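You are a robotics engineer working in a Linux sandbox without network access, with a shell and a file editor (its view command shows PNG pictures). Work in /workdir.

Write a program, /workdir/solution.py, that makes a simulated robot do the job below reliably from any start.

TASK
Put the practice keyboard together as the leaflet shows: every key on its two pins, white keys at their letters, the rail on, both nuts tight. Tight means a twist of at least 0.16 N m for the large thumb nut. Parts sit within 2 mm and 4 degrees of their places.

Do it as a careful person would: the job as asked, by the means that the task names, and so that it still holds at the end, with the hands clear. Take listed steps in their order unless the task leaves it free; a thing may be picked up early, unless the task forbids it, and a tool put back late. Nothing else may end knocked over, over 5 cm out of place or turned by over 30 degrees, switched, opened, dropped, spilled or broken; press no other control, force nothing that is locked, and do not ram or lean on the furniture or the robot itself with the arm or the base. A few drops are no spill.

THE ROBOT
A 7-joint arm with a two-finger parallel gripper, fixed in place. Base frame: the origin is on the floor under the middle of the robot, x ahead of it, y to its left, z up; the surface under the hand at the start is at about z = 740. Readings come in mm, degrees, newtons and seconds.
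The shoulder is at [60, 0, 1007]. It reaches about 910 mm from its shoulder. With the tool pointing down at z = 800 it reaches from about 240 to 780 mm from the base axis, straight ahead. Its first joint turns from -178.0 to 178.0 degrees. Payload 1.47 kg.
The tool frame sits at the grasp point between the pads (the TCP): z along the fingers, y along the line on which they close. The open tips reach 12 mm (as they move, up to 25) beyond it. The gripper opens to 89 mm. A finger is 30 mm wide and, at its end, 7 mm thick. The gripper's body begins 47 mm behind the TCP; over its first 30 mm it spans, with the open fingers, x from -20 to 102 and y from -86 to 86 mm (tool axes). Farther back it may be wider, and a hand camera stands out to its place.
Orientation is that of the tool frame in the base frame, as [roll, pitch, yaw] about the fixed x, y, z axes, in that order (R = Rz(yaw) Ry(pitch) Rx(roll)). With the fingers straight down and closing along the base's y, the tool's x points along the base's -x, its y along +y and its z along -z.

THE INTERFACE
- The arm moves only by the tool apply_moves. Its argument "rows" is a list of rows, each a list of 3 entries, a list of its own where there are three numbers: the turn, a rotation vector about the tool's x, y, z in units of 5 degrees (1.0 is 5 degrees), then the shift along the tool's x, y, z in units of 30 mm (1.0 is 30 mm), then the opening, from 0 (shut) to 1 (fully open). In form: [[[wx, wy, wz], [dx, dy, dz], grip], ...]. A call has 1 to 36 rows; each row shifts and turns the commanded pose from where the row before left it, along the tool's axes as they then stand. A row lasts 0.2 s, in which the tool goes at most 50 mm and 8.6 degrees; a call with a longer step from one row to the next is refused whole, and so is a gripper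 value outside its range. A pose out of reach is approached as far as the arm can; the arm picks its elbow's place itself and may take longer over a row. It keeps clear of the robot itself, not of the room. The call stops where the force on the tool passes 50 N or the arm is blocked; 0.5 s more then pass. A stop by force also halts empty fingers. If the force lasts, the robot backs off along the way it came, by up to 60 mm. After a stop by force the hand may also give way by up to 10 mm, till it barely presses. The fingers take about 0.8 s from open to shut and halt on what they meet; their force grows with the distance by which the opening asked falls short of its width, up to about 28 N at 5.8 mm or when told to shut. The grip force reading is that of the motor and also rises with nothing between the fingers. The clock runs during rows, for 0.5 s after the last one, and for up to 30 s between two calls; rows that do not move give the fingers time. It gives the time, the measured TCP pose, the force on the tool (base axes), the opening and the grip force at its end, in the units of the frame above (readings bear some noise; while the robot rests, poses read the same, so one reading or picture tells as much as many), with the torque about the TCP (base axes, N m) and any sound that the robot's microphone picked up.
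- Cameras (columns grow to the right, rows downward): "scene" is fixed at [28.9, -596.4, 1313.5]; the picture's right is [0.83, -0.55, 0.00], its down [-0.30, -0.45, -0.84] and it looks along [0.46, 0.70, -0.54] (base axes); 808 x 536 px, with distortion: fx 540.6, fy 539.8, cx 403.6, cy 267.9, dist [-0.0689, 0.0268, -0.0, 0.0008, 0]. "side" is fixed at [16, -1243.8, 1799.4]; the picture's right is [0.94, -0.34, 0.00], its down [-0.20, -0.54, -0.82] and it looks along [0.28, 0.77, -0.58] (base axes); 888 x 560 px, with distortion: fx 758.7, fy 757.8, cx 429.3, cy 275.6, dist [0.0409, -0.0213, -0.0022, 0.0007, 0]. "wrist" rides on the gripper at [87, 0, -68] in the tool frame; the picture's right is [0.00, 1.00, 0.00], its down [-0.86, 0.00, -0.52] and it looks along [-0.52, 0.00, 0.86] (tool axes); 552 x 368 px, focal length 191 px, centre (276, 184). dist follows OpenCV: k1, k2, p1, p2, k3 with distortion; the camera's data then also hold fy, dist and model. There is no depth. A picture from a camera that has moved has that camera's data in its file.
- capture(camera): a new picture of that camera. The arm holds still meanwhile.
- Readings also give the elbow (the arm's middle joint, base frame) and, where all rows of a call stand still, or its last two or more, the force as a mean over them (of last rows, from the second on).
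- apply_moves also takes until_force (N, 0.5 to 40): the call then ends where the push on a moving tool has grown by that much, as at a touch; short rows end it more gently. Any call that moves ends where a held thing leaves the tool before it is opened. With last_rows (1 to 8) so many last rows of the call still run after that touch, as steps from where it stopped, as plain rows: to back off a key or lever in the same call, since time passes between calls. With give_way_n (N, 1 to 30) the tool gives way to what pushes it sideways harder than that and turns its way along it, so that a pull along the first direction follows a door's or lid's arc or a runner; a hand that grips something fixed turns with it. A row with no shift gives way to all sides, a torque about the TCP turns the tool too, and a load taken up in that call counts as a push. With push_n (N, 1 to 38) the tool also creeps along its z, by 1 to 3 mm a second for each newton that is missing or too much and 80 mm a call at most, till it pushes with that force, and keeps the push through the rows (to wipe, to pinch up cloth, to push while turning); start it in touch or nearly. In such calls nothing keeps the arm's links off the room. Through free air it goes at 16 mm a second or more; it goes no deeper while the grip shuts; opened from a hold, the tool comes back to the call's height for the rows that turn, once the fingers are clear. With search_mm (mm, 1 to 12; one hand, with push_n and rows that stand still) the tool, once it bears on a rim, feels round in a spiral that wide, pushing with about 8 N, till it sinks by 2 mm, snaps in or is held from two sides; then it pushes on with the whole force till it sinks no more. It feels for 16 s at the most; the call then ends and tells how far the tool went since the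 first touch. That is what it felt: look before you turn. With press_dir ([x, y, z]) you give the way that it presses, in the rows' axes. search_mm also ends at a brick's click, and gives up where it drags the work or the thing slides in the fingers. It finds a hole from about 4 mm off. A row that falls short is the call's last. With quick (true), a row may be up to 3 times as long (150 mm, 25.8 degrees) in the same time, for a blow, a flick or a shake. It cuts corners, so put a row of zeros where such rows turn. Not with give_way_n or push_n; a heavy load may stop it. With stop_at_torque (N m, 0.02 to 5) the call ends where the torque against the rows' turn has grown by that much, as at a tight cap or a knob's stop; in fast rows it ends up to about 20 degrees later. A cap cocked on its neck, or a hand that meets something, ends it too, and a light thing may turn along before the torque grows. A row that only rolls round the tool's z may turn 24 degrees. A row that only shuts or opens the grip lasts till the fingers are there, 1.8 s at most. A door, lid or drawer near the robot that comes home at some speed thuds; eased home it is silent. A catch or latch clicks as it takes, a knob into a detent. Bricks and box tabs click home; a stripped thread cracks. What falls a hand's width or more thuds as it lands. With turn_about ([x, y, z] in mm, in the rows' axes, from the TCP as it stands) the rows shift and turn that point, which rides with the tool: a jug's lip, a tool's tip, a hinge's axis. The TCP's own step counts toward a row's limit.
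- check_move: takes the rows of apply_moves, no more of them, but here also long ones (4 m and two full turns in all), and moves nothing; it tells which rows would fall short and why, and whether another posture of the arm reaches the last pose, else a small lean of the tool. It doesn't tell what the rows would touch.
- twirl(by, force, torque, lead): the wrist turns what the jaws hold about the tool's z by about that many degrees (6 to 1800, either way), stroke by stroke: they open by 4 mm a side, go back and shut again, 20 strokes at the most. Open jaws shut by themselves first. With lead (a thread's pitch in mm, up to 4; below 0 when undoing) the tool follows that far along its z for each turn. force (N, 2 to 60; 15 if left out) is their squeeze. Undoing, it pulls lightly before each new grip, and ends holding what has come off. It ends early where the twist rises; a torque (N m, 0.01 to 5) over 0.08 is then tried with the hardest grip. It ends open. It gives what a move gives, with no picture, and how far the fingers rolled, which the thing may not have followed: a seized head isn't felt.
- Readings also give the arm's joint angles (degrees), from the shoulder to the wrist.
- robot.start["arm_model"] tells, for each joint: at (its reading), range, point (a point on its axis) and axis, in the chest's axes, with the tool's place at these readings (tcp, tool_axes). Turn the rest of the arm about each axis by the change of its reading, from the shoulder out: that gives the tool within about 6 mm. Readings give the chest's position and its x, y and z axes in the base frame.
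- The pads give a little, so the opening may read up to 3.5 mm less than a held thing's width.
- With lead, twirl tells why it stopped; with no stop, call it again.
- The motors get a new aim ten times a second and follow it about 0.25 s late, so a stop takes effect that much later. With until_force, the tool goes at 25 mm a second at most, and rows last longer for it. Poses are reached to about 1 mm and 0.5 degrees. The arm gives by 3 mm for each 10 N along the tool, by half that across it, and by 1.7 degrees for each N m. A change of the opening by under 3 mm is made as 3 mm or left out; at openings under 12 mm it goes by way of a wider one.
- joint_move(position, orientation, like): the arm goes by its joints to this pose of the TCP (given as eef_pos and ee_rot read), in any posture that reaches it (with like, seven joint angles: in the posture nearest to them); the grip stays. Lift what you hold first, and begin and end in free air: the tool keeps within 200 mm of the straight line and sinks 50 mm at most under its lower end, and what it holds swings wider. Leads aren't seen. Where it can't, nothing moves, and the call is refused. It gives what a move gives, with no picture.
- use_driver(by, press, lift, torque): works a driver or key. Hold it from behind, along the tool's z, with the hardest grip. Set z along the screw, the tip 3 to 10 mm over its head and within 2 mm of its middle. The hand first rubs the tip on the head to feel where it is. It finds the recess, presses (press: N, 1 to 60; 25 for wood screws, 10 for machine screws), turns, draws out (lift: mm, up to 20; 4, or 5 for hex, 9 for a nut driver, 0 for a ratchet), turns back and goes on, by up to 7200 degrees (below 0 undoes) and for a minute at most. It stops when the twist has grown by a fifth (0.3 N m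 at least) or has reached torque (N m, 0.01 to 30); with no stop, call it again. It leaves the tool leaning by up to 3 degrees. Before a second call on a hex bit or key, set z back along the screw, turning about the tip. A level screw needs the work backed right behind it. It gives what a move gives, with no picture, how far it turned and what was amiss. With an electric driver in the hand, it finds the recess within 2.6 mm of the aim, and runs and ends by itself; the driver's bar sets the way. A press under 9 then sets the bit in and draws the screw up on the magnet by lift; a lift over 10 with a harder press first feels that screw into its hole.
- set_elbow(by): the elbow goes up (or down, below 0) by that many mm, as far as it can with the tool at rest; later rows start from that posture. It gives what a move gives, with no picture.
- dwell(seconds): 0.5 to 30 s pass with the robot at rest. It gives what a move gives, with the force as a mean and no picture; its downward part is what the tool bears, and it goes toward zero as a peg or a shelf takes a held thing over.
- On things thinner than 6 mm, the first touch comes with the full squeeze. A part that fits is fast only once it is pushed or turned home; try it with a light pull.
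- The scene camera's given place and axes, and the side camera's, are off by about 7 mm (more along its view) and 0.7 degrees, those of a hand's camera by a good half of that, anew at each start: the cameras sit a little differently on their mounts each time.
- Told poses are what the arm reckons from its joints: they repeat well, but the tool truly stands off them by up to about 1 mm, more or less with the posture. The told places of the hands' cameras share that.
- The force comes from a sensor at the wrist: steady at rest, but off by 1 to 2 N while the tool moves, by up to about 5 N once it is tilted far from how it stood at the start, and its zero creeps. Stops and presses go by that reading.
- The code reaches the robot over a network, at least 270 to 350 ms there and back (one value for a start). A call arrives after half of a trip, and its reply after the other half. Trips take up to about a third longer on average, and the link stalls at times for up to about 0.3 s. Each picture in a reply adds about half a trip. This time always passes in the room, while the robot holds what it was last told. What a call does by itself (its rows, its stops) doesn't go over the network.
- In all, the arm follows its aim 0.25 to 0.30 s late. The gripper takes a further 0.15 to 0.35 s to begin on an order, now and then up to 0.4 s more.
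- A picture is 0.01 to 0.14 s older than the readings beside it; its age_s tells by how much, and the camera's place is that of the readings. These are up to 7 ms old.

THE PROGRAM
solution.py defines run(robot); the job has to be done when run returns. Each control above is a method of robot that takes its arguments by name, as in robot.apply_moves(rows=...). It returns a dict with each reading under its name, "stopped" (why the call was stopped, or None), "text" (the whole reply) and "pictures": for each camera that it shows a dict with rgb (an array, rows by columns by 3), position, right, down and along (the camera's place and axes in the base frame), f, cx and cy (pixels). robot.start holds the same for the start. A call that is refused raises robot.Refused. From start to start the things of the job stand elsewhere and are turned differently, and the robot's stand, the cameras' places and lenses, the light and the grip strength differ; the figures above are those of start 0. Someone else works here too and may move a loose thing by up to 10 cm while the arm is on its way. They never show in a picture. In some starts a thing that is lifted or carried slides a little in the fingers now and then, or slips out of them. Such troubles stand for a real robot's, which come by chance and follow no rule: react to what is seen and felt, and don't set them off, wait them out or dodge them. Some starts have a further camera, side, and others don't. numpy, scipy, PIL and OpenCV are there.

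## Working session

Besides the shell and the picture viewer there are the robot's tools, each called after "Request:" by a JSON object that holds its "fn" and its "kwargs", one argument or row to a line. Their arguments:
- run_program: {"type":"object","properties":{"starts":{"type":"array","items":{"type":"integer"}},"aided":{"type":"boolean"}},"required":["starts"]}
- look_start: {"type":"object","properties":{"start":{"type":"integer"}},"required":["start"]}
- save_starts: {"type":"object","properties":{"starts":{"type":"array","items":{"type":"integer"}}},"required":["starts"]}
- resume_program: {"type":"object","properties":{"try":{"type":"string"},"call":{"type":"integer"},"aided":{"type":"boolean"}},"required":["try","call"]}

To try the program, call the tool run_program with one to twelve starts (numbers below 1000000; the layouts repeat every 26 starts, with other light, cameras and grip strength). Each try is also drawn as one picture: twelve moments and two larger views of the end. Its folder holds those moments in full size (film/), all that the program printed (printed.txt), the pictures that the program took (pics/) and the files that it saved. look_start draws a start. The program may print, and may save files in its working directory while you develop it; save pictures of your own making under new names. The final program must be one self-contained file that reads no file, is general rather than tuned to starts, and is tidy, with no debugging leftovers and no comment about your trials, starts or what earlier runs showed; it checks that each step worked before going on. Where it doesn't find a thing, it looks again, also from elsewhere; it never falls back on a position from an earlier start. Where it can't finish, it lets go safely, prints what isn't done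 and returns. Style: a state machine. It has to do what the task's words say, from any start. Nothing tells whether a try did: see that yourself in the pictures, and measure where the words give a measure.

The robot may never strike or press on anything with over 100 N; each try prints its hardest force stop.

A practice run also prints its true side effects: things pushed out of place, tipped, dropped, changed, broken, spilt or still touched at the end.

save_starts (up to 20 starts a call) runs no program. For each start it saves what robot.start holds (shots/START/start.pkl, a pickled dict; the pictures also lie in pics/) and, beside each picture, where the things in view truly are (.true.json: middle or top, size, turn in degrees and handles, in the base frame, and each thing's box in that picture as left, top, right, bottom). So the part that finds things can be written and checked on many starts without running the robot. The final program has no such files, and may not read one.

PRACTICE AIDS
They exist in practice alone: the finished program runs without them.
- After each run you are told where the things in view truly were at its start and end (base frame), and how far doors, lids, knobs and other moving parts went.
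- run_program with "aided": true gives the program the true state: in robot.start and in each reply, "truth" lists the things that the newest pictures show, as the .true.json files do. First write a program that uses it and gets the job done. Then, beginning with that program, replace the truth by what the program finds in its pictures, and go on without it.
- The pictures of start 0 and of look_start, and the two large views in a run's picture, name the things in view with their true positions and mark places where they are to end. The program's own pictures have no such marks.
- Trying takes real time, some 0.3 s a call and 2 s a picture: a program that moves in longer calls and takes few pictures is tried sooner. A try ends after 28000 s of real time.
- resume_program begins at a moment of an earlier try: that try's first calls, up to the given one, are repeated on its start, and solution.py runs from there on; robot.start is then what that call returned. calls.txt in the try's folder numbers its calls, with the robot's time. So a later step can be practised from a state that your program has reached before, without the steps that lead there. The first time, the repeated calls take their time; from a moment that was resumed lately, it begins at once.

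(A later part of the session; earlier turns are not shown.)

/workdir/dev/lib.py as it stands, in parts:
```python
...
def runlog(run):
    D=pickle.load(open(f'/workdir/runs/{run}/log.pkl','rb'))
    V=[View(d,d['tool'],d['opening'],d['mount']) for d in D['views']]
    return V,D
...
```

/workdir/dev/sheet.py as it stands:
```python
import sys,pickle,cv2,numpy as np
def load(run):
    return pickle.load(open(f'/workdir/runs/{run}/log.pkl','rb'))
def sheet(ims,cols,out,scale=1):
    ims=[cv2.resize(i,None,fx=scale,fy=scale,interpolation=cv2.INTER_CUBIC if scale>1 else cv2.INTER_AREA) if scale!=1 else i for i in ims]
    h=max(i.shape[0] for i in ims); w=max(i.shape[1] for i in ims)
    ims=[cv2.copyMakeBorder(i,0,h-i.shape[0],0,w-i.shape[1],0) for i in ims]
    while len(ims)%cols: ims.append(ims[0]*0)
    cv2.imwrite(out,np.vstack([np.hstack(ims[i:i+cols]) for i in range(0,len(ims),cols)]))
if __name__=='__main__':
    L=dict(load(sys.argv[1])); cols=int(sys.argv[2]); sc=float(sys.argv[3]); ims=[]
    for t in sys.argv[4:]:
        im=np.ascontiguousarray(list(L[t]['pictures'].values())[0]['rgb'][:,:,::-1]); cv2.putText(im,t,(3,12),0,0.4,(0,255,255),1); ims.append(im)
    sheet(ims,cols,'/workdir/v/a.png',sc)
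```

```bash
cd /workdir/dev; cat src/d_arm.py src/e_plan.py
```

```text
# --------------------------------------------------------------------------------------------------- arm

FULL_OPENING = 88.8
TIP = 25.4


class Kinematics:
    """The arm's joints, to tell what it reaches with its elbow up."""

    def __init__(self, start):
        model, axes = start["arm_model"], np.array(start["chest axes"])
        self.zero, self.limits = np.radians(model["at"]), np.radians(model["range"])
        self.points = np.array(model["point"]) @ axes + start["chest position"]
        self.axes = np.array(model["axis"]) @ axes
        self.axes /= np.linalg.norm(self.axes, axis=1, keepdims=True)
        self.tool, self.shoulder = tool_pose(start), self.points[1]

    def azimuth(self, at):
        return math.degrees(math.atan2(at[1, 3] - self.shoulder[1], at[0, 3] - self.shoulder[0]))

    def wrist(self, at):
        """About how far the last joint is turned at this pose of the tool."""
        return wrap(self.azimuth(at) - heading(at))

    def halfway(self, a, b):
        """The pose between two others that lies on the way round which the wrist can go."""
        swept = self.azimuth(b) - self.azimuth(a) - self.wrist(b) + self.wrist(a)
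        level = pose(b[:3, 3], (turn(Z, -swept) @ b)[:3, :3])
        middle = blend(a, level, 0.5)
        return pose(middle[:3, 3], (turn(Z, swept / 2) @ middle)[:3, :3])

    def forward(self, joints):
        chain, points, axes = np.eye(4), [], []
        turns = Rotation.from_rotvec(self.axes * (joints - self.zero)[:, None]).as_matrix()
        for point, axis, turned in zip(self.points, self.axes, turns):
            points.append(place(chain, point))
            axes.append(chain[:3, :3] @ axis)
            chain = chain @ pose(point - turned @ point, turned)
        return chain @ self.tool, np.array(points), np.array(axes)

    def solve(self, target):
        """The joint angles for a pose of the tool, or None if it is out of easy reach."""
        joints, free = np.radians([self.azimuth(target), 12, 0, 108, 0, 58, self.wrist(target)]), [0, 1, 3, 4, 5, 6]
        for _ in range(25):
            tool, points, axes = self.forward(joints)
            error = np.r_[(target[:3, 3] - tool[:3, 3]) / 300, Rotation.from_matrix(target[:3, :3] @ tool[:3, :3].T).as_rotvec()]
            if np.abs(error).max() < 1e-3:
                inside = (joints > self.limits[:, 0] + 0.1).all() and (joints < self.limits[:, 1] - 0.1).all()
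                return np.degrees(joints) if inside and joints[3] > math.radians(40) else None
            jacobian = np.vstack([np.cross(axes, tool[:3, 3] - points).T / 300, axes.T])[:, free]
            step = jacobian.T @ np.linalg.solve(jacobian @ jacobian.T + 1e-4 * np.eye(6), error)
            joints[free] += step * min(1.0, 0.4 / np.abs(step).max())
        return None

    def reaches(self, *targets):
        return all(self.solve(target) is not None for target in targets)


def tool_pose(reading):
    return pose(reading["eef_pos"], Rotation.from_euler("xyz", reading["ee_rot"], degrees=True).as_matrix())


def blend(a, b, share):
    """The pose that lies this share of the way from a to b."""
    return a @ twist(between(a, b) * share)


class Arm:
    """Moves the tool between poses, and keeps track of the pose that was last commanded."""

    def __init__(self, robot):
        self.robot, self.reading = robot, robot.start
        self.kinematics = Kinematics(robot.start)
        self.aim, self.asked = self.tool, FULL_OPENING
        self.mount = NOMINAL_MOUNT

    @property
    def tool(self):
        return tool_pose(self.reading)

    @property
    def opening(self):
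        return self.reading["opening"]

    @property
    def force(self):
        return np.array(self.reading["contact_force"])

    def follow(self, poses, **options):
        """Runs one row for each pose. Tells whether all of them ran."""
        for first in range(0, len(poses), 36):
            path = [self.aim, *poses[first:first + 36]]
            steps = [between(a, b) for a, b in zip(path, path[1:])]
            rows = [[(step[3:] / 5).tolist(), (step[:3] / 30).tolist(), self.asked / FULL_OPENING] for step in steps]
            self.reading = self.robot.apply_moves(rows=rows, **options)
            self.aim = path[-1]
            if self.reading["stopped"] or self.strayed():
                fine = [blend(a, b, share) for a, b in zip(path, path[1:]) for share in np.linspace(0, 1, 11)]
                self.aim = min(fine, key=lambda at: np.linalg.norm(between(at, self.tool)))
                if self.strayed():
                    self.aim = self.tool
                return False
        return True

    def strayed(self):
        miss = between(self.aim, self.tool)
        return np.linalg.norm(miss[:3]) > 3 or np.linalg.norm(miss[3:]) > 2

    def move(self, *targets, step=48.0):
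        """Goes along straight lines through the poses, slowing down at each."""
        poses = []
        for a, b in zip([self.aim, *targets], targets):
            way = between(a, b)
            count = math.ceil(1.5 * max(np.linalg.norm(way[:3]) / step, np.linalg.norm(way[3:]) / 8.4, 0.1))
            poses += [blend(a, b, share * share * (3 - 2 * share)) for share in np.arange(1, count + 1) / count] + [b]
        return self.follow(poses)

    def feel(self, target, force, step=3.0):
        """Creeps toward a pose till it is there or touches something. Tells whether it got there."""
        count = max(1, math.ceil(np.linalg.norm(between(self.aim, target)[:3]) / step))
        return self.follow([blend(self.aim, target, share) for share in np.arange(1, count + 1) / count], until_force=force)

    def search(self, force, width):
        """Presses straight down, feels round for the hole, and pushes on till it sinks no more."""
        self.follow([self.aim] * 3, push_n=force, search_mm=width, press_dir=(-self.aim[2, :3]).tolist())
        self.aim = self.tool

    def screw(self, part, degrees, force):
        """Turns the held part clockwise about its upright axis, pushing it down. part is its pose."""
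        self.follow([part @ turn(Z, -angle) @ inverse(part) @ self.aim for angle in np.arange(8, degrees + 1, 8)], push_n=force)
        self.aim = raised(self.aim, self.tool[2, 3] - self.aim[2, 3])

    def twirl(self, torque):
        """Screws on what lies between the fingers, for some strokes. Tells why it stopped, or None if it may go on."""
        self.reading = self.robot.twirl(by=1800, force=15, torque=torque, lead=NUT_LEAD)
        self.aim, self.asked = self.tool, self.opening
        return self.reading["stopped"]

    def rise(self, height):
        """Goes straight up till the TCP is at least this high over the table."""
        return self.aim[2, 3] >= TABLE_Z + height or self.move(raised(self.aim, TABLE_Z + height - self.aim[2, 3]), step=25)

    def wait(self):
        self.follow([self.aim] * 4)

    def grip(self, opening):
        """Sets the opening, and waits till the fingers are there or press on something."""
        self.asked = opening
        for _ in range(3):
            self.follow([self.aim] * 2)
            if abs(self.opening - opening) < 2 or (self.opening > opening and self.reading["grip_force"] > 15):
                break

    def swing(self, target, keep_posture=False):
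        """Goes to a pose by the joints, which also sets the commanded pose exactly. The elbow ends up, or stays."""
        joints = None if keep_posture else self.kinematics.solve(target)
        try:
            self.reading = self.robot.joint_move(
                position=target[:3, 3].tolist(), like=self.reading["joint angles"] if joints is None else joints.tolist(),
                orientation=Rotation.from_matrix(target[:3, :3]).as_euler("xyz", degrees=True).tolist())
        except self.robot.Refused:
            return self.move(target)
        self.aim = self.tool if self.reading["stopped"] else target
        return not self.reading["stopped"]

    def look(self):
        picture = self.robot.capture(camera="wrist")["pictures"]["wrist"]
        axes = np.array([picture["right"], picture["down"], picture["along"]]).T @ NOMINAL_MOUNT[:3, :3].T
        return View(picture, pose(self.reading["eef_pos"], Rotation.from_matrix(axes).as_matrix()), self.opening, self.mount)


# ---------------------------------------------------------------------------------------------- planning

HOVER = 72.0
TRAVEL = 135.0
CARRY = 90.0


def box_points(box, spacing):
    return grid(*(np.linspace(low, high, 1 + math.ceil((high - low) / spacing)) for low, high in zip(*box)))


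@lru_cache
def hand_points(opening):
    """Points all over the fingers, the gripper's body, the camera and the wrist, in the tool's axes."""
    rises, thickness = np.arange(0, 73, 4), ((0, 11, 12, 37, 38, 49, 63, 72), (7, 7, 13, 13, 18, 18, 31, 50))
    finger = np.vstack([grid(np.linspace(-15, 15, 5), opening / 2 + np.array([0, outer]), TIP - rise)
                        for rise, outer in zip(rises, np.interp(rises, *thickness))])
    body = [box_points(((-20, -55, -77), (40, 55, -47)), 25), box_points(((40, -45, -100), (104, 45, -47)), 25),
            box_points(((-50, -55, -230), (50, 55, -77)), 30)]
    return np.vstack([finger, finger * (1, -1, 1), *body])


def clearance(points, solids):
    return min((distance_to(solid, points).min() for solid in solids), default=np.inf)


@dataclass(eq=False)
class Step:
    """One part to be put on. Its poses are given in the frame: where it ends, and where the fingers let go of it.
    The fingers take it at grip_x along it, with their tips grip_z over its underside. It slides on from the height top."""
    name: str
    rest: np.ndarray
    release: np.ndarray
    top: float
    grip_x: float
    grip_z: float

    @property
    def model(self):
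        return MODELS[self.name]

    @property
    def title(self):
        return self.name if self.name in (RAIL, NUT) else f"{self.name} key"

    def above(self, gap):
        """The part's pose in the frame when it is this far over what it slides on."""
        return raised(self.rest, self.top + gap - self.rest[2, 3])

    def suits(self, hold):
        """Whether the part can be put on with the tool at this pose on it."""
        tips = between(shift(self.grip_x, 0, self.grip_z) @ DOWN, hold @ shift(z=TIP))
        return abs(tips[0]) < 8 and abs(tips[2]) < 7 and abs(tips[4]) < 7


def leaflet_steps():
    """The black keys, the white keys from C to B, the rail and the nuts."""
    steps = []
    for seat in BLACK_SEATS + WHITE_SEATS:
        if seat.letter == SHARP:
            height, dip, grip_x, grip_z = 31.0, 0.0, 3.0, 17.0
        else:
            height, dip, grip_x, grip_z = (42.0, 2.0, -2.0, 19.0) if seat.letter in "EF" else (37.5, 1.2, -2.0, 19.0)
        steps.append(Step(seat.letter, shift(seat.x, seat.y, KEY_REST), shift(seat.x, seat.y, height) @ turn(Y, -dip),
                          PIN_TOP, grip_x, grip_z))
    rail = shift(STUD_X, 0, CHEEK_TOP) @ turn(Z, 90)
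    steps.append(Step(RAIL, rail, raised(rail, 4), STUD_TOP, 0.0, 6.0))
    for y in (STUD_Y, -STUD_Y):
        steps.append(Step(NUT, shift(STUD_X, y, CHEEK_TOP + RAIL_HEIGHT), shift(STUD_X, y, STUD_TOP - NUT_BORE),
                          STUD_TOP, 0.0, 3.0))
    return steps


@dataclass(eq=False)
class Grasp:
    """The tool's pose on a part. With a direct grasp the part can be put on; with others it can only be set down."""
    part: Part
    hold: np.ndarray
    width: float
    direct: bool

    @property
    def tool(self):
        return self.part.at @ self.hold

    @property
    def opening(self):
        return self.width + 7


def possible_grasps(part, step):
    """The direct grasps first, then ever more slanted and off-centre ones."""
    def hold(x, z, spin, pitch=0, roll=0):
        return turn(Z, spin) @ shift(x, 0, z) @ DOWN @ turn(Y, pitch) @ turn(X, roll) @ shift(z=-TIP)

    width = {RAIL: RAIL_WIDTH, NUT: 2 * NUT_RADIUS}.get(part.name, KEY_WIDTH)
    spins = range(0, 360, 15 if part.name == NUT else 180)
    yield [Grasp(part, hold(step.grip_x, step.grip_z, spin), width, True)
           for spin in (spins if part.name in (RAIL, NUT) else [0])]
    offsets = [0] if part.name == NUT else [0, -30, 30, -60, 60]
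    for pitch, roll in ((0, 0), (10, 0), (20, 0), (30, 0), (30, 12), (30, 20)):
        height = 3 + 15 * math.sin(math.radians(pitch)) + (width / 2 + 10) * math.sin(math.radians(roll))
        for x in offsets:
            yield [Grasp(part, hold(x, height, spin, p, r), width, False)
                   for spin in spins for p in {pitch, -pitch} for r in {roll, -roll}]


class Bench:
    """What is known of the things on the table, and the ways between them."""

    def __init__(self, kinematics):
        self.kinematics = kinematics
        self.frame, self.leaflet = None, None
        self.parts, self.mistaken, self.done = [], [], []

    @property
    def assembly(self):
        return assembly_model(FRAME, [(step.rest, step.model) for step in self.done])

    @property
    def keyboard(self):
        return [(self.frame, self.assembly)]

    @property
    def furniture(self):
        return [] if self.leaflet is None else [(self.leaflet, LEAFLET)]

    def solids(self, but=None):
        return self.keyboard + [part.solid for part in self.parts if part is not but]

    def has_room(self, tool, grasp):
        """Whether the hand can come down to this pose from above."""
        points = np.vstack([place(raised(tool, height), hand_points(grasp.opening)) for height in (0, 20, HOVER)])
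        return (points[:, 2].min() > TABLE_Z + 1.5 and clearance(points, self.furniture) > 10
                and clearance(points[points[:, 2] < TABLE_Z + 100], self.solids(but=grasp.part)) > 1.5
                and self.kinematics.reaches(tool, raised(tool, CARRY)))

    def plan_grasp(self, parts, step):
        """The best grasp on any of these parts, or None."""
        for choices in zip(*(possible_grasps(part, step) for part in parts)):
            choices = sorted(sum(choices, []), key=lambda grasp: abs(self.kinematics.wrist(grasp.tool))
                             + np.linalg.norm(grasp.tool[:3, 3] - self.frame[:3, 3]))
            for grasp in choices:
                if self.has_room(grasp.tool, grasp):
                    return grasp
        return None

    def free_spot(self, grasp, step):
        """A clear place beside the frame where a held part can be set down and then taken with a direct grasp."""
        part, side = grasp.part, np.sign(between(self.frame, grasp.part.at)[1])
        outline = np.vstack([box_points(box, 10) for box in part.model.boxes])
        solids = self.solids(but=part) + self.furniture
        for spin, x, s, y in product((0, 180), (20, 70, -30), (side, -side), range(180, 420, 10)):
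            spot = Part(part.name, self.frame @ shift(x, s * y) @ turn(Z, spin))
            if clearance(place(spot.at, outline), solids) > 20 \
                    and self.has_room(spot.at @ grasp.hold, grasp) \
                    and any(self.has_room(spot.at @ direct.hold, grasp) for direct in next(possible_grasps(spot, step))):
                return spot.at
        return None

    def route(self, start, end, opening, load=np.zeros((0, 3))):
        """The poses on the way between two poses over the table: straight if that is clear of the leaflet, else
        round its front. load: points of what is carried, in the tool's axes."""
        def in_front(at, x):
            local = between(self.frame, at)
            return pose(place(self.frame, (min(local[0], x), *local[1:3])), at[:3, :3])

        points = np.vstack([hand_points(round(opening)), load])
        best = None
        for x in (np.inf, 100, 50, 0, -50):
            a, b = in_front(start, x), in_front(end, x)
            way = [a, self.kinematics.halfway(a, b), b, end] if abs(self.kinematics.wrist(a) - self.kinematics.wrist(b)) > 100 else [a, b, end]
            passed = [blend(p, q, share) for p, q in zip([start] + way, way) for share in np.linspace(0, 1, 9)]
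            room = clearance(np.vstack([place(at, points) for at in passed]), self.furniture)
            if best is None or room > best[0] + 1:
                best = room, [q for p, q in zip([start] + way, way) if np.abs(between(p, q)).max() > 0.01]
            if room > 20:
                break
        return best[1]

    def note(self, view):
        """Takes in what a view shows. Parts that should show clearly in it but don't are forgotten."""
        solids, kept = self.keyboard, []
        for part in self.parts:
            there = fit([view], part.model, part.at, part.play, solids=solids).at
            if view.sees(place(part.at, part.model.core), solids).mean() < 0.7 \
                    or colour_score(view, part.model, there[None])[0] > 0.6:
                kept.append(part)
        found = [new for new in find_parts(view, self.frame)
                 if clearance(new.at[None, :3, 3], self.furniture) > 0
                 and not any(new.name == old.name and np.abs(between(old.at, new.at)).max() < 8 for old in self.mistaken)]
        for new, old in product(found, kept):
            if new.name is None and old.name in HEAD_OFFSET and new.overlaps(old):
                new.name = old.name
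        self.parts = distinct(kept + found)

    def track(self, view, part, least):
        """Measures a part again near where it was. Tells whether it is still there."""
        found = fit([view], part.model, part.at, part.play, (8, 5, 3, 1.5), self.solids(but=part))
        log("  track", between(part.at, found.at)[[0, 1, 5]], round(found.match, 2), round(found.lengthwise, 2), found.count)
        if found.match >= least:
            part.at = found.at
        return found.match >= least

    def confirm(self, view, part):
        """Measures a part from close by, and reads its letter again. A part that isn't there is forgotten."""
        if self.track(view, part, 0.8) and colour_score(view, part.model, part.at[None])[0] > 0.45:
            if part.name not in (SHARP, RAIL, NUT):
                letter, found = read_letter(view, part.at, part.play / 2, self.solids(but=part))
                part.name, part.at = letter or part.name, found.at
            part.trust = max(part.trust, 3.2)
            return True
        self.parts.remove(part)
        self.mistaken.append(part)
        return False

    def measure_frame(self, view, solids):
        """The frame's pose as a close view shows it, or None if it is no longer about where it was."""
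        for spread, reaches in (((1.5, 1.5, 1, 0.1, 0.1, 0.3), (2.5, 1.5)), ((5, 5, 1, 0.1, 0.1, 1.5), (8, 5, 3, 1.5))):
            whole = fit([view], self.assembly, self.frame, spread, reaches, solids)
            log("  frame", between(self.frame, whole.at), round(whole.match, 2), round(whole.lengthwise, 2), whole.count)
            if min(whole.match, whole.lengthwise) > 0.58:
                self.frame = flat(whole.at)
                return fit([view], FRAME, whole.at, (0.6, 0.6, 0.8, 0.1, 0.1, 0.2), (1.5,), solids + self.keyboard).at
        return None

    def is_seated(self, view, step):
        """Whether a view shows the part of this step in its place."""
        frame = self.measure_frame(view, [(self.frame @ step.rest, step.model)])
        rest = (self.frame if frame is None else frame) @ step.rest
        found = fit([view], step.model, rest, (1.5, 1.5, 5, 1, 2, 1), (5, 3, 1.5), self.keyboard)
        front = np.array([0 if step.name in (RAIL, NUT) else -100, 0, 0])
        miss = place(found.at, front) - place(rest, front)
        log("  rest", between(rest, found.at), miss, round(found.match, 2), round(found.lengthwise, 2), found.count)
        return found.match > (0.6 if step.name == RAIL else 0.8) and np.linalg.norm(miss[:2]) < 3 and abs(miss[2]) < 3.5
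```

```bash
cd /workdir/dev; cat src/f_job.py; cat dbg.py mk.sh res.py lib.py summ.py story.py ed.py
```

```text
# --------------------------------------------------------------------------------------------------- job

TIGHT = 0.25
MOST_GRASPS, MOST_SURVEYS, MOST_INSERTIONS = 12, 3, 12
AIMS = ((0, 0), (0, 0), (0.7, 0), (-0.7, 0), (0, 0.7), (0, -0.7))


class State(Enum):
    FIND_FRAME = auto()
    CALIBRATE = auto()
    SURVEY = auto()
    CHOOSE = auto()
    APPROACH = auto()
    LOOK_AROUND = auto()
    PICK = auto()
    SET_DOWN = auto()
    CARRY = auto()
    ALIGN = auto()
    FOLLOW_FRAME = auto()
    PUT_ON = auto()
    TIGHTEN = auto()
    CHECK = auto()
    RETAKE = auto()
    RETREAT = auto()
    END = auto()


class Job:
    """The state machine. Each state is the method of that name, and gives the state that comes next."""

    def __init__(self, robot):
        self.robot, self.arm = robot, Arm(robot)
        self.bench = Bench(self.arm.kinematics)
        self.todo, self.spent = leaflet_steps(), Counter()
        self.grasp, self.holding, self.release, self.let_go, self.tight = None, False, None, None, False

    def run(self, state=State.FIND_FRAME):
        while state is not State.END:
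            self.spent[state] += 1
            try:
                state = getattr(self, state.name.lower())()
            except self.robot.Refused as refusal:
                print(f"The robot refused a move: {refusal}")
                state = State.END if self.spent[State.RETREAT] > 1 else State.RETREAT

    @property
    def step(self):
        return self.todo[0]

    @property
    def held(self):
        """The pose of the part in the hand."""
        return self.arm.tool @ inverse(self.grasp.hold)

    # ---- moves that several states make

    def travel(self, target, opening=FULL_OPENING):
        """Takes the empty hand to a pose over the table."""
        arm = self.arm
        arm.rise(TRAVEL)
        arm.asked = opening
        over = raised(target, max(0.0, TABLE_Z + TRAVEL - target[2, 3]))
        return arm.move(*self.bench.route(arm.aim, over, max(arm.opening, opening)), target) and arm.swing(target)

    def view_pose(self, x, y, height, pitch):
        """A pose to look down from, given in the frame's axes and drawn toward the robot as far as need be."""
        at = self.bench.frame @ shift(x, y, height) @ DOWN @ turn(Y, pitch)
        inward = (self.arm.kinematics.shoulder - at[:3, 3]) * (1, 1, 0)
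        for _ in range(20):
            if self.arm.kinematics.reaches(at):
                break
            at = shift(*(0.025 * inward)) @ at
        return at

    def bring(self, target):
        """Lifts the held part and takes it over the table to a pose. Tells whether it is still held."""
        arm, grasp = self.arm, self.grasp
        load = place(inverse(grasp.hold), np.vstack([box_points(box, 20) for box in grasp.part.model.boxes]))
        up = raised(arm.aim, CARRY - (self.held[2, 3] - TABLE_Z))
        over = raised(target, CARRY - (target[2, 3] - TABLE_Z)) @ grasp.hold
        arrived = arm.move(up, *self.bench.route(up, over, grasp.width, load), target @ grasp.hold, step=35)
        log("  brought", arrived, arm.opening, arm.force, between(self.bench.frame, self.held)[:3])
        return self.still_holding()

    def still_holding(self):
        if "left the tool" in (self.arm.reading["stopped"] or ""):
            self.arm.wait()
        self.holding = self.arm.opening > self.grasp.width - 4
        return self.holding

    def take_hold(self):
        """Shuts the fingers. If they don't meet the part's width, they open again."""
        arm, grasp = self.arm, self.grasp
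        opening = arm.asked
        arm.grip(0)
        log("  grip", arm.opening, arm.reading["grip_force"], arm.force)
        self.holding = abs(arm.opening - grasp.width) < 3
        if not self.holding:
            arm.grip(opening)
        return self.holding

    def open_hand(self, gap):
        self.holding = False
        self.arm.grip(self.grasp.width + gap)

    # ---- finding things

    def find_frame(self):
        arm, kinematics = self.arm, self.arm.kinematics
        for azimuth in (kinematics.azimuth(arm.tool), 0, 40, -40, 80, -80):
            arm.swing(on_table(*kinematics.shoulder[:2], azimuth) @ shift(380, 0, 340) @ DOWN @ turn(Y, 28))
            for self.bench.frame in search(arm.look(), FRAME, most=1):
                arm.move(self.view_pose(0, 0, 220, 20))
                self.bench.frame = find_frame(arm.look(), FRAME)
                if self.bench.frame is not None:
                    return State.CALIBRATE
        return State.RETREAT

    def calibrate(self):
        """Finds where the camera truly sits on the hand, from views of the frame with the hand turned three ways."""
        arm, views = self.arm, []
        for x, y, spin in ((-20, 20, 90), (30, 0, 0), (-20, -20, -90), (-40, 0, 0)):
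            arm.move(self.bench.frame @ shift(x, y, 130) @ turn(Z, spin) @ DOWN)
            views.append(arm.look())
        found = fit(views, FRAME, self.bench.frame, (8, 8, 0, 0.1, 0.1, 2), (12, 9, 6, 4, 2.5, 1.5, 1.5),
                    mount=NOMINAL_MOUNT, mount_spread=(5, 5, 5, 0.7, 0.7, 0.7))
        log("  cal", round(found.match, 2), round(found.lengthwise, 2), between(NOMINAL_MOUNT, found.mount), found.at[:3, 3], heading(found.at))
        if min(found.match, found.lengthwise) < 0.6:
            arm.rise(300)
            return State.FIND_FRAME if self.spent[State.CALIBRATE] < 3 else State.RETREAT
        arm.mount, self.bench.frame = found.mount, flat(found.at)
        return State.SURVEY

    def survey(self):
        """Looks over the whole table, each time from another height."""
        arm, bench = self.arm, self.bench
        if self.spent[State.SURVEY] > MOST_SURVEYS:
            return State.RETREAT
        height, pitch = ((270, 26), (340, 32), (230, 15))[self.spent[State.SURVEY] - 1]
        bench.mistaken.clear()
        for y in (0, 200, 430, -200, -430):
            self.travel(self.view_pose(0, y, height + 40 * (y == 0), pitch))
            view = arm.look()
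            if bench.leaflet is None:
                bench.leaflet = find_leaflet(view)
            bench.note(view)
        log("  leaflet", None if bench.leaflet is None else between(bench.frame, bench.leaflet)[[0, 1, 5]].round())
        log("  ", *[f"{p.name}{between(bench.frame, p.at)[[0, 1, 5]].round().astype(int).tolist()}{p.trust:.1f}" for p in bench.parts])
        return State.CHOOSE

    def look_around(self):
        """Looks at the table near the hand, where something isn't as it was."""
        x, y = between(self.bench.frame, self.arm.aim)[:2]
        self.travel(self.view_pose(min(x, 60) - 20, y, 260, 24))
        self.bench.note(self.arm.look())
        log("  ", *[f"{p.name}{between(self.bench.frame, p.at)[[0, 1, 5]].round().astype(int).tolist()}{p.trust:.1f}" for p in self.bench.parts])
        return State.CHOOSE

    # ---- taking a part

    def choose(self):
        if not self.todo or self.spent[State.CHOOSE] > MOST_GRASPS:
            return State.RETREAT
        parts = self.bench.parts
        named = [part for part in parts if part.name == self.step.name]
        unread = [part for part in parts if part.name is None and self.step.name in HEAD_OFFSET]
        self.grasp = self.bench.plan_grasp(named or unread, self.step)
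        if self.grasp:
            log("  grasp", self.grasp.direct, between(DOWN, self.grasp.hold), between(self.bench.frame, self.grasp.part.at)[[0, 1, 5]])
        return State.APPROACH if self.grasp else State.SURVEY

    def approach(self):
        grasp = self.grasp
        if not (self.travel(raised(grasp.tool, HOVER), grasp.opening + 12) and self.bench.confirm(self.arm.look(), grasp.part)):
            return State.LOOK_AROUND
        grasp.direct &= grasp.part.name is not None
        return State.PICK if grasp.part.name in (self.step.name, None) else State.CHOOSE

    def pick(self):
        arm, grasp = self.arm, self.grasp
        arm.asked = grasp.opening
        reached = arm.move(raised(grasp.tool, 35)) and arm.swing(raised(grasp.tool, 33), keep_posture=True) \
            and arm.feel(grasp.tool, 6, 5)
        log("  down", reached, between(grasp.tool, arm.tool), arm.opening)
        if not (reached and self.bench.track(arm.look(), grasp.part, 0.6) and self.take_hold()):
            return State.LOOK_AROUND
        self.bench.parts.remove(grasp.part)
        self.let_go, self.tight = None, False
        miss = between(grasp.tool, arm.tool)
        grasp.hold = grasp.hold @ shift(miss[0], 0, miss[2]) @ turn(Y, miss[4])
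        return State.CARRY if grasp.direct else State.SET_DOWN

    def set_down(self):
        """Lays the held part on a clear spot, to be taken again with a better grasp."""
        arm, grasp = self.arm, self.grasp
        spot = self.bench.free_spot(grasp, self.step)
        spot = grasp.part.at if spot is None else spot
        if not self.bring(raised(spot, 15)):
            return State.LOOK_AROUND
        arm.feel(raised(spot, -3) @ grasp.hold, 3, 2)
        log("  set", between(spot, self.held), arm.force)
        self.open_hand(7)
        self.bench.parts.append(Part(grasp.part.name, spot, grasp.part.trust))
        return State.CHOOSE

    # ---- putting it on

    def carry(self):
        grasp, step = self.grasp, self.step
        if step.name in (RAIL, NUT):
            spin = turn(Z, heading(grasp.hold))
            grasp.part.at, grasp.hold = grasp.part.at @ spin, inverse(spin) @ grasp.hold
        return State.ALIGN if self.bring(self.bench.frame @ step.above(10)) else State.LOOK_AROUND

    def align(self):
        """Measures the held part and the frame in one picture."""
        grasp, step = self.grasp, self.step
        if self.spent[State.ALIGN] > MOST_INSERTIONS:
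            return State.RETREAT
        view = self.arm.look()
        held = find_held(view, step.model, view.tool @ inverse(grasp.hold))
        log("  hand", between(view.tool @ inverse(grasp.hold), held.at), round(held.match, 2), round(held.lengthwise, 2), held.count)
        if held.match < 0.55:
            return State.SET_DOWN
        grasp.hold = inverse(held.at) @ view.tool
        if not step.suits(grasp.hold):
            return State.SET_DOWN
        frame = self.bench.measure_frame(view, [(held.at, step.model)])
        if frame is None:
            return State.FOLLOW_FRAME
        self.release = frame @ shift(*AIMS[self.spent[State.PUT_ON] % len(AIMS)]) @ step.release
        return State.PUT_ON

    def follow_frame(self):
        """Looks for a frame that has been moved, with the part still in the hand."""
        arm, bench = self.arm, self.bench
        for x, height in ((-20, 190), (-60, 250), (20, 250)):
            arm.rise(TRAVEL + 20)
            arm.move(self.view_pose(x, 0, height, 0), step=35)
            if not self.still_holding():
                return State.LOOK_AROUND
            turned = heading(bench.frame)
            frame = find_frame(arm.look(), bench.assembly, (turned - 45, turned + 45), [(self.held, self.step.model)])
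            if frame is not None:
                bench.frame = frame
                return State.CARRY
        return State.RETREAT

    def put_on(self):
        """Lowers the part over its pin or studs. Where it bears on their tips, it is twisted or felt round."""
        arm, hold, step, release = self.arm, self.grasp.hold, self.step, self.release
        arm.swing(raised(release, step.top + 6 - step.release[2, 3]) @ hold, keep_posture=True)
        log("  over", between(release, self.held))
        arm.feel(release @ hold, 4 if step.name == NUT else 6, 2.5)
        log("  insert", between(release, self.held), arm.force, arm.reading["torque"], arm.opening)
        if between(release, self.held)[2] > 2 and self.still_holding():
            if step.name == NUT:
                arm.screw(self.held, 64, 4)
            else:
                arm.search(6, 3)
            log("  search", between(release, self.held), arm.force, arm.reading["torque"], arm.opening)
        if not self.still_holding():
            return State.CHECK
        miss = between(release, self.held)
        if np.linalg.norm(miss[:2]) < 4 and (abs(miss[2]) < 2 if step.name == NUT else miss[2] < 3):
            self.let_go = arm.tool
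            self.open_hand(8 if step.name == NUT else 5)
            return State.TIGHTEN if step.name == NUT else State.CHECK
        arm.move(raised(arm.aim, step.top + 10 - (self.held[2, 3] - TABLE_Z)), step=10)
        return State.CARRY

    def tighten(self):
        """Runs the nut down its stud and turns it tight, with the tool centred on it."""
        arm = self.arm
        nut = self.let_go @ inverse(self.grasp.hold)
        arm.move(raised(flat(nut), nut[2, 3] - TABLE_Z + self.step.grip_z + TIP) @ turn(Z, heading(self.grasp.hold)) @ DOWN, step=10)
        for _ in range(6):
            stop = arm.twirl(TIGHT)
            log("  twirl", arm.reading["fingers rolled"], arm.reading["strokes"], between(self.bench.frame @ self.step.rest, arm.tool)[:3], arm.opening)
            if stop:
                break
        self.tight = "rose to the torque" in (stop or "")
        return State.CHECK

    def check(self):
        """Looks whether the part sits in its place; if not at first, then once more from higher up."""
        arm, bench, step = self.arm, self.bench, self.step
        for lift in (45, 40):
            arm.move(raised(arm.aim, lift), step=20)
            arm.grip(40)
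            if bench.is_seated(arm.look(), step) and (self.tight or step.name != NUT):
                bench.done.append(self.todo.pop(0))
                self.spent.clear()
                return State.CHOOSE
        return State.RETAKE if self.let_go is not None and self.spent[State.RETAKE] < 3 else State.LOOK_AROUND

    def retake(self):
        """Goes back to a part that was let go of but isn't seated."""
        arm, step = self.arm, self.step
        arm.grip(self.grasp.width + (8 if step.name == NUT else 5))
        arm.move(raised(self.let_go, 25))
        arm.feel(self.let_go, 6, 4)
        if not self.take_hold():
            return State.LOOK_AROUND
        if step.name == NUT:
            return State.TIGHTEN
        arm.move(raised(arm.aim, step.top + 10 - step.release[2, 3]), step=10)
        return State.CARRY

    def retreat(self):
        if self.holding and self.spent[State.RETREAT] == 1:
            self.set_down()
        self.arm.rise(250)
        for step in self.todo:
            print(f"Not done: {step.title}")
        return State.END


def run(robot):
    Job(robot).run()


# ---- development hooks
import pickle as _pk, base64 as _b64
np.set_printoptions(precision=2, suppress=True, linewidth=170)
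_LOG, _SNAP, _RESUME = [], [], None
_look = Arm.look
_TXT = open('log.txt', 'w')
def log(*a): print(*a, file=_TXT, flush=True)
def _dbg_look(self):
    v = _look(self)
    _LOG.append(dict(rgb=v.rgb.astype(np.uint8), f=v.focal, cx=v.centre[0] + .5, cy=v.centre[1] + .5, tool=v.tool, opening=v.opening, mount=self.mount, clock=self.reading['clock'], truth=self.robot.truth))
    log(f'   [pic {len(_LOG) - 1}]')
    return v
Arm.look = _dbg_look
class _Proxy:
    def __init__(self, robot): self._r, self.n, self.start, self.Refused, self.truth = robot, 0, robot.start, robot.Refused, None
    def __getattr__(self, name):
        f = getattr(self._r, name)
        def g(**k):
            self.n += 1; r = f(**k)
            self.truth = r.pop('truth', None)
            if r.get('stopped'): log(f'    <{name}: {r["stopped"][:110]}>')
            snd = [l for l in r['text'].split('\n') if 'sound' in l or 'heard' in l]
            if snd: log('    <sound>', snd)
            return r
        return g
def _enc(o, seen):
    if id(o) in seen: return ('ref', seen[id(o)])
    if isinstance(o, State): return ('state', o.name)
    if isinstance(o, _Proxy): return ('robot',)
    if type(o).__name__ in ('Job', 'Arm', 'Bench', 'Kinematics', 'Step', 'Grasp', 'Part'):
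        seen[id(o)] = k = len(seen)
        return ('obj', k, type(o).__name__, {a: _enc(b, seen) for a, b in vars(o).items() if a != 'reading'})
    if isinstance(o, Counter): return ('counter', {k.name: v for k, v in o.items()})
    if isinstance(o, list): return ('list', [_enc(x, seen) for x in o])
    return ('raw', o.copy() if hasattr(o, 'copy') else o)
def _dec(e, seen, robot):
    if e[0] == 'ref': return seen[e[1]]
    if e[0] == 'state': return State[e[1]]
    if e[0] == 'counter': return Counter({State[k]: v for k, v in e[1].items()})
    if e[0] == 'robot': return robot
    if e[0] == 'list': return [_dec(x, seen, robot) for x in e[1]]
    if e[0] == 'raw': return e[1]
    o = seen[e[1]] = object.__new__(globals()[e[2]]); vars(o).update({a: _dec(b, seen, robot) for a, b in e[3].items()}); return o
def _hook(name):
    f = getattr(Job, name)
    def g(self):
        _SNAP.append((name.upper(), self.robot.n, self.arm.reading['clock'], _pk.dumps(_enc(self, {}))))
        log(f"#{self.robot.n} {self.arm.reading['clock']:.0f}s {name.upper()}", self.todo[0].name if self.todo else '')
        return f(self)
    setattr(Job, name, g)
for _s in State:
    if hasattr(Job, _s.name.lower()): _hook(_s.name.lower())
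def run(robot):
    robot = _Proxy(robot); job = Job(robot)
    try:
        if _RESUME:
            state, n, blob = _RESUME; fresh = job
            job = _dec(_pk.loads(_b64.b64decode(blob)), {}, robot); job.arm.reading = robot.start; robot.n = n
            for a, b in ((job, fresh), (job.arm, fresh.arm), (job.bench, fresh.bench)):
                for k, v in vars(b).items(): vars(a).setdefault(k, v)
            if 'experiment' in globals(): experiment(job)
            else: job.run(State[state])
        else:
            job.run()
    finally:
        _pk.dump(dict(views=_LOG, frame=job.bench.frame, leaflet=job.bench.leaflet, snaps=_SNAP), open('log.pkl', 'wb'))
#!/bin/bash
cd /workdir/dev; cat src/*.py "$@" > /workdir/solution.py; python -m py_compile /workdir/solution.py && wc -l /workdir/solution.py
# usage: res.py RUN CALL [extra.py]  -> builds solution.py that resumes at the snapshot taken at that call count
import sys,pickle,base64,subprocess
S=pickle.load(open(f'/workdir/runs/{sys.argv[1]}/log.pkl','rb'))['snaps']
s=[x for x in S if x[1]==int(sys.argv[2])][0]
open('/tmp/res_tail.py','w').write(f"\n_RESUME = ({s[0]!r}, {s[1]}, {base64.b64encode(s[3])!r})\n")
subprocess.run(['/workdir/dev/mk.sh','dbg.py','/tmp/res_tail.py',*sys.argv[3:]]); print(s[:3])
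import glob,pickle,sys
exec(''.join(open(f).read() for f in sorted(glob.glob('/workdir/dev/src/*.py'))))
np.set_printoptions(precision=2,suppress=True,linewidth=160)
from sheet import sheet
STARTS=[0,1,2,5,7,10,15,17,19,20,21,24]
def mkview(d,mount=NOMINAL_MOUNT):
    p=d['pictures']['wrist']; A=np.array([p['right'],p['down'],p['along']]).T
    R=Rotation.from_matrix(A@NOMINAL_MOUNT[:3,:3].T).as_matrix()
    return View(p,pose(d['eef_pos'],R),d['opening'],mount)
def logs(s): return dict(pickle.load(open(f'/workdir/runs/005_start{s}/log.pkl','rb'))), pickle.load(open(f'/workdir/runs/005_start{s}/truth.pkl','rb'))
def bgr(v,sc=1):
    im=np.ascontiguousarray(v.rgb[:,:,::-1]).astype(np.uint8)
    return cv2.resize(im,None,fx=sc,fy=sc,interpolation=cv2.INTER_CUBIC) if sc!=1 else im
def draw(im,v,model,at,sc,solids=(),reach=1.5):
    seen,ok,tg,n=v.find_edges(at,model.edges,reach,[(at,model),*solids]); uv=v.project(place(at,model.edges[:,:3]))
    for p,q,o,s in zip(uv,tg,ok,seen):
        if s:
            e=np.linalg.norm(p-q); p=((p+.5)*sc-.5).round().astype(int)
            cv2.circle(im,tuple(map(int,p)),1,(255,0,255) if not o else (0,255,0) if e<.6 else (0,0,255),-1)
    return im
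def outline(im,v,sc):
    c,_=cv2.findContours(cv2.resize((~v.clear).astype(np.uint8),None,fx=sc,fy=sc,interpolation=cv2.INTER_NEAREST),cv2.RETR_LIST,cv2.CHAIN_APPROX_NONE); cv2.drawContours(im,c,-1,(255,255,0),1); return im
def runlog(run):
    D=pickle.load(open(f'/workdir/runs/{run}/log.pkl','rb'))
    V=[View(d,d['tool'],d['opening'],d['mount']) for d in D['views']]
    return V,D
def show(V,idx,cols=3,sc=1,out='/workdir/v/a.png',crop=None):
    ims=[]
    for i in idx:
        im=bgr(V[i],sc)
        if crop: im=np.ascontiguousarray(im[crop[0]*sc:crop[1]*sc,crop[2]*sc:crop[3]*sc])
        cv2.putText(im,str(i),(3,14),0,.5,(0,255,255),1); ims.append(im)
    sheet(ims,cols,out)
import sys,re,glob,collections
for d in sorted(glob.glob(f'/workdir/runs/{sys.argv[1]}*'),key=lambda s:int(s.split('start')[-1])):
    t=open(d+'/log.txt').read(); st=re.findall(r'^#(\d+) (\d+)s (\w+) ?(\w*)',t,re.M); c=collections.Counter(s[2] for s in st)
    ex={k:v-b for k,b in dict(SURVEY=1,LOOK_AROUND=0,SET_DOWN=0,PUT_ON=15,CHECK=15,RETAKE=0,FOLLOW_FRAME=0,TIGHTEN=2,CALIBRATE=1).items() if (v:=c[k])!=b}
    hand=[np for np in ([float(x) for x in m.split()] for m in re.findall(r'hand \[([^\]]*)\]',t)) if max(abs(np[0]),abs(np[2]),abs(np[4]))>2]
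    stops=collections.Counter(re.sub(r'stopped in row \d+: ','',m)[:42] for m in re.findall(r'<\w+: ([^>]*)>',t) if not re.search('as much as was asked|it sank and|rose to the torque',m))
    print(d.split('/')[-1],st[-1][1]+'s','FAIL@'+st[-1][3] if st[-1][3] else 'ok',ex,'search',t.count('  search'),'rest',t.count('  rest'),'slid',[[h[0],h[2],h[4]] for h in hand],dict(stops),set(re.findall(r'<sound> (.*)',t)) or '')
import sys,re
t=open(f'/workdir/runs/{sys.argv[1]}/log.txt').read()
a=int(sys.argv[2]) if len(sys.argv)>2 else 0; b=int(sys.argv[3]) if len(sys.argv)>3 else 10**9
for blk in re.split(r'^(?=#)',t,flags=re.M):
    m=re.match(r'#(\d+)',blk)
    if m and a<=int(m[1])<=b:
        s=re.sub(r'\s+',' ',blk); s=re.sub(r'<apply_moves: stopped in row \d+: the force on the tool changed[^>]*>','<touch>',s)
        s=re.sub(r'; the commanded[^>]*>','>',s); s=s.replace('apply_moves: stopped in ','').replace('[ ','[').replace(' ]',']'); s=re.sub(r'\[pic (\d+)\]',r'p\1',s)
        s=re.sub(r'(\d\.\d)\d',r'\1',s) if 'track' not in s and 'hand' not in s and 'rest' not in s else s
        print(s[:int(sys.argv[4]) if len(sys.argv)>4 else 260])
def sub(f,a,b,n=1):
    s=open('/workdir/dev/src/'+f).read(); assert s.count(a)>=1,(f,a); open('/workdir/dev/src/'+f,'w').write(s.replace(a,b) if n==0 else s.replace(a,b,n))
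def cut(f,a,b,new):
    "replace from marker a up to (not including) marker b"
    s=open('/workdir/dev/src/'+f).read(); i=s.index(a); j=s.index(b,i) if b else len(s); open('/workdir/dev/src/'+f,'w').write(s[:i]+new+s[j:])
```

```bash
cd /workdir/dev; python summ.py 017; for s in 1 2 3 4 12; do echo == $s; python - <<EOF
from lib import *
V,D=runlog('017_start$s')
last={}
for i,d in enumerate(D['views']):
    for t in d['truth'] or []:
        if t.get('tilt',0)>15:
            k=(t['name'],tuple(np.round(t['centre'],-1)))
            if k not in last: last[k]=[t,[]]
            last[k][1].append(i)
for k,(t,i) in last.items(): print({a:b for a,b in t.items() if a not in('box',)},i)
EOF
done
```

```text
017_start1 935s FAIL@rail {'SURVEY': 7, 'LOOK_AROUND': 11, 'SET_DOWN': 2, 'PUT_ON': -3, 'CHECK': -3, 'TIGHTEN': -2} search 1 rest 12 slid [] {'the force on the tool passed its limit at ': 1, 'the held thing left the tool; the commande': 3} {"['heard: thud']"}
017_start2 557s FAIL@G {'SURVEY': 4, 'LOOK_AROUND': 2, 'SET_DOWN': 1, 'PUT_ON': -6, 'CHECK': -6, 'TIGHTEN': -2} search 0 rest 9 slid [] {'the held thing left the tool; the commande': 2} {"['heard: thud']"}
017_start3 436s FAIL@D {'SURVEY': 4, 'LOOK_AROUND': 1, 'SET_DOWN': 1, 'PUT_ON': -9, 'CHECK': -9, 'TIGHTEN': -2} search 0 rest 6 slid [] {} 
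017_start4 785s FAIL@rail {'SURVEY': 4, 'LOOK_AROUND': 7, 'SET_DOWN': 3, 'PUT_ON': -3, 'CHECK': -3, 'TIGHTEN': -2} search 0 rest 12 slid [] {'the held thing left the tool; the commande': 3} 
017_start5 952s FAIL@nut {'SURVEY': 4, 'LOOK_AROUND': 6, 'SET_DOWN': 2, 'PUT_ON': -1, 'CHECK': -1, 'TIGHTEN': -1} search 2 rest 14 slid [[-1.0, -1.93, 3.13], [-0.88, -2.19, 2.09]] {} 
017_start6 905s ok {'LOOK_AROUND': 1, 'SET_DOWN': 1} search 1 rest 15 slid [] {'the held thing left the tool; the commande': 1} 
017_start7 902s ok {'LOOK_AROUND': 1, 'SET_DOWN': 1} search 1 rest 15 slid [] {} 
017_start8 883s ok {'SET_DOWN': 1} search 2 rest 15 slid [] {} 
017_start9 1097s ok {'SURVEY': 1, 'LOOK_AROUND': 4, 'SET_DOWN': 2} search 4 rest 15 slid [[-0.72, -3.17, 1.92]] {'the held thing left the tool; the commande': 3} 
017_start11 986s FAIL@nut {'SURVEY': 4, 'LOOK_AROUND': 6, 'SET_DOWN': 3, 'CHECK': -1, 'TIGHTEN': -1} search 1 rest 14 slid [] {'the held thing left the tool; the commande': 1} 
017_start12 1060s FAIL@nut {'SURVEY': 3, 'LOOK_AROUND': 12, 'SET_DOWN': 3, 'PUT_ON': -1, 'CHECK': -1, 'TIGHTEN': -1} search 0 rest 14 slid [[-1.27, -1.71, 3.2]] {'the held thing left the tool; the commande': 3} 
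017_start14 909s ok {'SET_DOWN': 1} search 0 rest 15 slid [] {} 
== 1
{'name': 'key stop rail', 'centre': [611.0, -333.0, 747.0], 'size': [216.0, 15.0, 14.0], 'yaw': 39.0, 'tilt': 90, 'foot_top_z': [740.0, 755.0]} [94, 95, 96, 97, 98, 99, 100, 101, 102, 103, 104, 105, 106, 107, 108, 109, 110, 111, 112, 113, 114, 115]
== 2
{'name': 'white g key', 'centre': [210.0, 510.0, 749.0], 'size': [22.0, 271.0, 27.0], 'yaw': -134.0, 'tilt': 90, 'foot_top_z': [733.0, 764.0]} [54, 55, 56, 57, 58, 59, 60, 61, 62, 63, 64, 65, 66, 67, 68, 69]
== 3
== 4
{'name': 'key stop rail', 'centre': [189.0, 602.0, 747.0], 'size': [216.0, 15.0, 14.0], 'yaw': -140.0, 'tilt': 90, 'foot_top_z': [740.0, 755.0]} [71, 72, 73, 74, 75, 76, 77, 78, 79, 80, 81, 82, 83, 84, 85, 86, 87, 88, 89, 90, 91, 92, 93, 94]
== 12
{'name': 'large thumb nut', 'centre': [670.0, 305.0, 746.0], 'size': [25.0, 25.0, 12.0], 'yaw': 130.0, 'tilt': 180, 'foot_top_z': [740.0, 752.0]} [84, 85, 86, 87, 88, 89, 90, 91, 92, 93, 94, 95, 96, 97, 98, 99, 100, 101, 102, 103, 104, 105, 106, 107, 108, 109, 110, 111, 112, 113, 114, 115, 116]
```

View /workdir/start0/pics/000_scene.png

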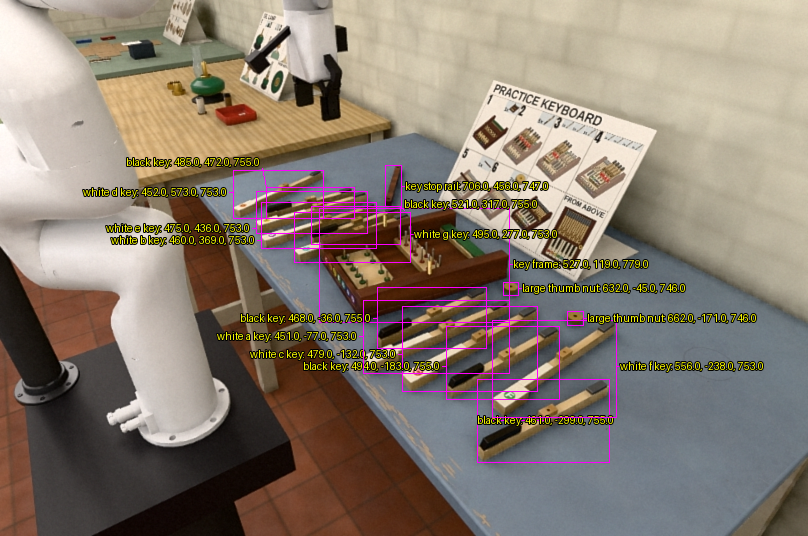

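```bash
cd /workdir/dev; for s in 1 2 4 6 9 11 12; do echo == $s; grep -B6 -A3 "left the tool" ../runs/017_start$s/log.txt | grep -v "pic \|track\|^--" | cut -c1-170 | grep -v "down True"; done; ls ../runs/017_start2; cat ../runs/017_start2/printed.txt | tail -20
```

```text
== 1
#145 296s PICK black
  grip 12.5 27.9 [0.1 0.1 0.3]
#150 304s CARRY black
    <apply_moves: stopped in row 4: the held thing left the tool; the commanded pose is now the measured one>
  brought False 0.0 [0.3 0.4 0.7] [  17.51 -291.55   85.59]
#152 307s LOOK_AROUND black
#289 604s PICK F
  grip 12.1 28.2 [0.5 0.2 0.2]
#294 611s CARRY F
    <apply_moves: stopped in row 5: the held thing left the tool; the commanded pose is now the measured one>
    <sound> ['heard: thud']
  brought False 0.0 [0.2 0.3 0.1] [  88.98 -368.42   89.7 ]
#296 614s LOOK_AROUND F
#371 739s PICK rail
  grip 15.6 27.6 [0.7 0.  3. ]
#376 746s SET_DOWN rail
    <apply_moves: stopped in row 5: the held thing left the tool; the commanded pose is now the measured one>
  brought False 0.0 [0.4 0.1 0.3] [244.49 177.51  89.24]
#378 749s LOOK_AROUND rail
== 2
#197 385s PICK G
  grip 12.0 22.6 [ 0.1  0.3 -0.1]
#202 392s CARRY G
    <apply_moves: stopped in row 4: the held thing left the tool; the commanded pose is now the measured one>
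  brought False 0.0 [0.  0.5 0.1] [-54.74 174.66  85.5 ]
#204 396s LOOK_AROUND G
#211 407s PICK G
  grip 12.0 23.1 [0.2 0.3 0. ]
#216 415s CARRY G
    <apply_moves: stopped in row 6: the held thing left the tool; the commanded pose is now the measured one>
    <sound> ['heard: thud']
  brought False 0.0 [-0.1  0.2  0. ] [-55.54 171.9   90.3 ]
#218 419s LOOK_AROUND G
== 4
#133 275s PICK D
  grip 12.5 20.2 [-0.7 -0.2  0.2]
#138 283s SET_DOWN D
    <apply_moves: stopped in row 4: the held thing left the tool; the commanded pose is now the measured one>
  brought False 0.0 [-0.4  0.3  0. ] [-57.17 438.64  88.3 ]
#140 287s LOOK_AROUND D
#194 393s PICK F
  grip 12.5 20.8 [-0.7  0.2  0.2]
#199 401s CARRY F
    <apply_moves: stopped in row 4: the held thing left the tool; the commanded pose is now the measured one>
  brought False 0.0 [-0.3  0.2  0.8] [  33.9  -366.22   81.91]
#201 404s LOOK_AROUND F
#288 566s PICK rail
  grip 14.8 21.0 [-0.6 -0.2  0.4]
#293 574s CARRY rail
    <apply_moves: stopped in row 5: the held thing left the tool; the commanded pose is now the measured one>
  brought False 0.0 [-0.5  0.1 -0.2] [ 20.12 180.23  90.4 ]
#295 577s LOOK_AROUND rail
== 6
#82 174s PICK black
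  grip 12.4 28.2 [-0.3 -0.5  0.1]
#87 182s CARRY black
    <apply_moves: stopped in row 6: the held thing left the tool; the commanded pose is now the measured one>
  brought False 0.0 [-0.3 -0.9 -0.4] [ 18.31 387.71  90.5 ]
#89 185s LOOK_AROUND black
== 9
#66 154s PICK black
  grip 12.0 25.7 [-0.3 -0.1 -0.1]
#71 162s CARRY black
    <apply_moves: stopped in row 4: the held thing left the tool; the commanded pose is now the measured one>
  brought False 0.0 [-0.3 -0.2 -0.1] [  -0.08 -320.87   80.81]
#73 165s LOOK_AROUND black
#255 548s PICK B
  grip 12.3 25.4 [ 0.  -0.2  1. ]
#260 556s CARRY B
    <apply_moves: stopped in row 5: the held thing left the tool; the commanded pose is now the measured one>
  brought False 0.0 [-0.2 -0.2  0.1] [-19.77 227.23  89.7 ]
#262 559s LOOK_AROUND B
#350 894s PICK nut
  grip 23.1 26.0 [0.1 0.  0.2]
#355 902s CARRY nut
    <apply_moves: stopped in row 5: the held thing left the tool; the commanded pose is now the measured one>
  brought False 0.0 [ 0.1 -0.3  0.2] [  18.17 -182.58   90.3 ]
#357 905s LOOK_AROUND nut
== 11
#315 764s PUT_ON nut
  over [ 0.03  0.32 12.29  0.16  0.04 -0.08]
    <apply_moves: stopped in row 5: the force on the tool changed by as much as was asked; the commanded pose now lies on the ro>
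  insert [ 0.37 -0.13  4.59  0.16  0.14 -0.08] [ 0.  -0.4 -0.5] [-0.02, 0.05, 0.0] 24.8
  search [ -0.37   0.53  -2.11  -0.1    0.22 -64.19] [-3.4 -3.   3.8] [0.08, 0.16, 0.02] 23.2
#319 773s CARRY nut
    <apply_moves: stopped in row 4: the held thing left the tool; the commanded pose is now the measured one>
  brought False 0.0 [ 0.6 -0.1 -0.8] [-11.47 -95.74  98.15]
#321 776s LOOK_AROUND nut
== 12
#208 393s PICK G
  grip 12.5 25.8 [-0.3  0.3 -0.1]
#213 401s CARRY G
    <apply_moves: stopped in row 5: the held thing left the tool; the commanded pose is now the measured one>
  brought False 0.0 [-0.5  0.2 -0.5] [ 12.79 146.73  89.7 ]
#215 404s LOOK_AROUND G
#267 491s PICK B
  grip 12.5 26.0 [-0.7  0.4 -0.6]
#272 499s CARRY B
    <apply_moves: stopped in row 5: the held thing left the tool; the commanded pose is now the measured one>
  brought False 0.0 [-0.7  0.3 -0.5] [ 10.33 337.05  90.3 ]
#274 502s LOOK_AROUND B
#347 795s PICK nut
  grip 24.7 25.8 [-0.8  0.7 -0.5]
#352 803s CARRY nut
    <apply_moves: stopped in row 5: the held thing left the tool; the commanded pose is now the measured one>
  brought False 0.0 [-0.8  0.6 -0.7] [ 188.53 -261.59   89.2 ]
#354 806s LOOK_AROUND nut
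calls.txt
film
film.png
log.pkl
log.txt
pics
printed.txt
solution.py
Not done: G key
Not done: A key
Not done: B key
Not done: rail
Not done: nut
Not done: nut
```

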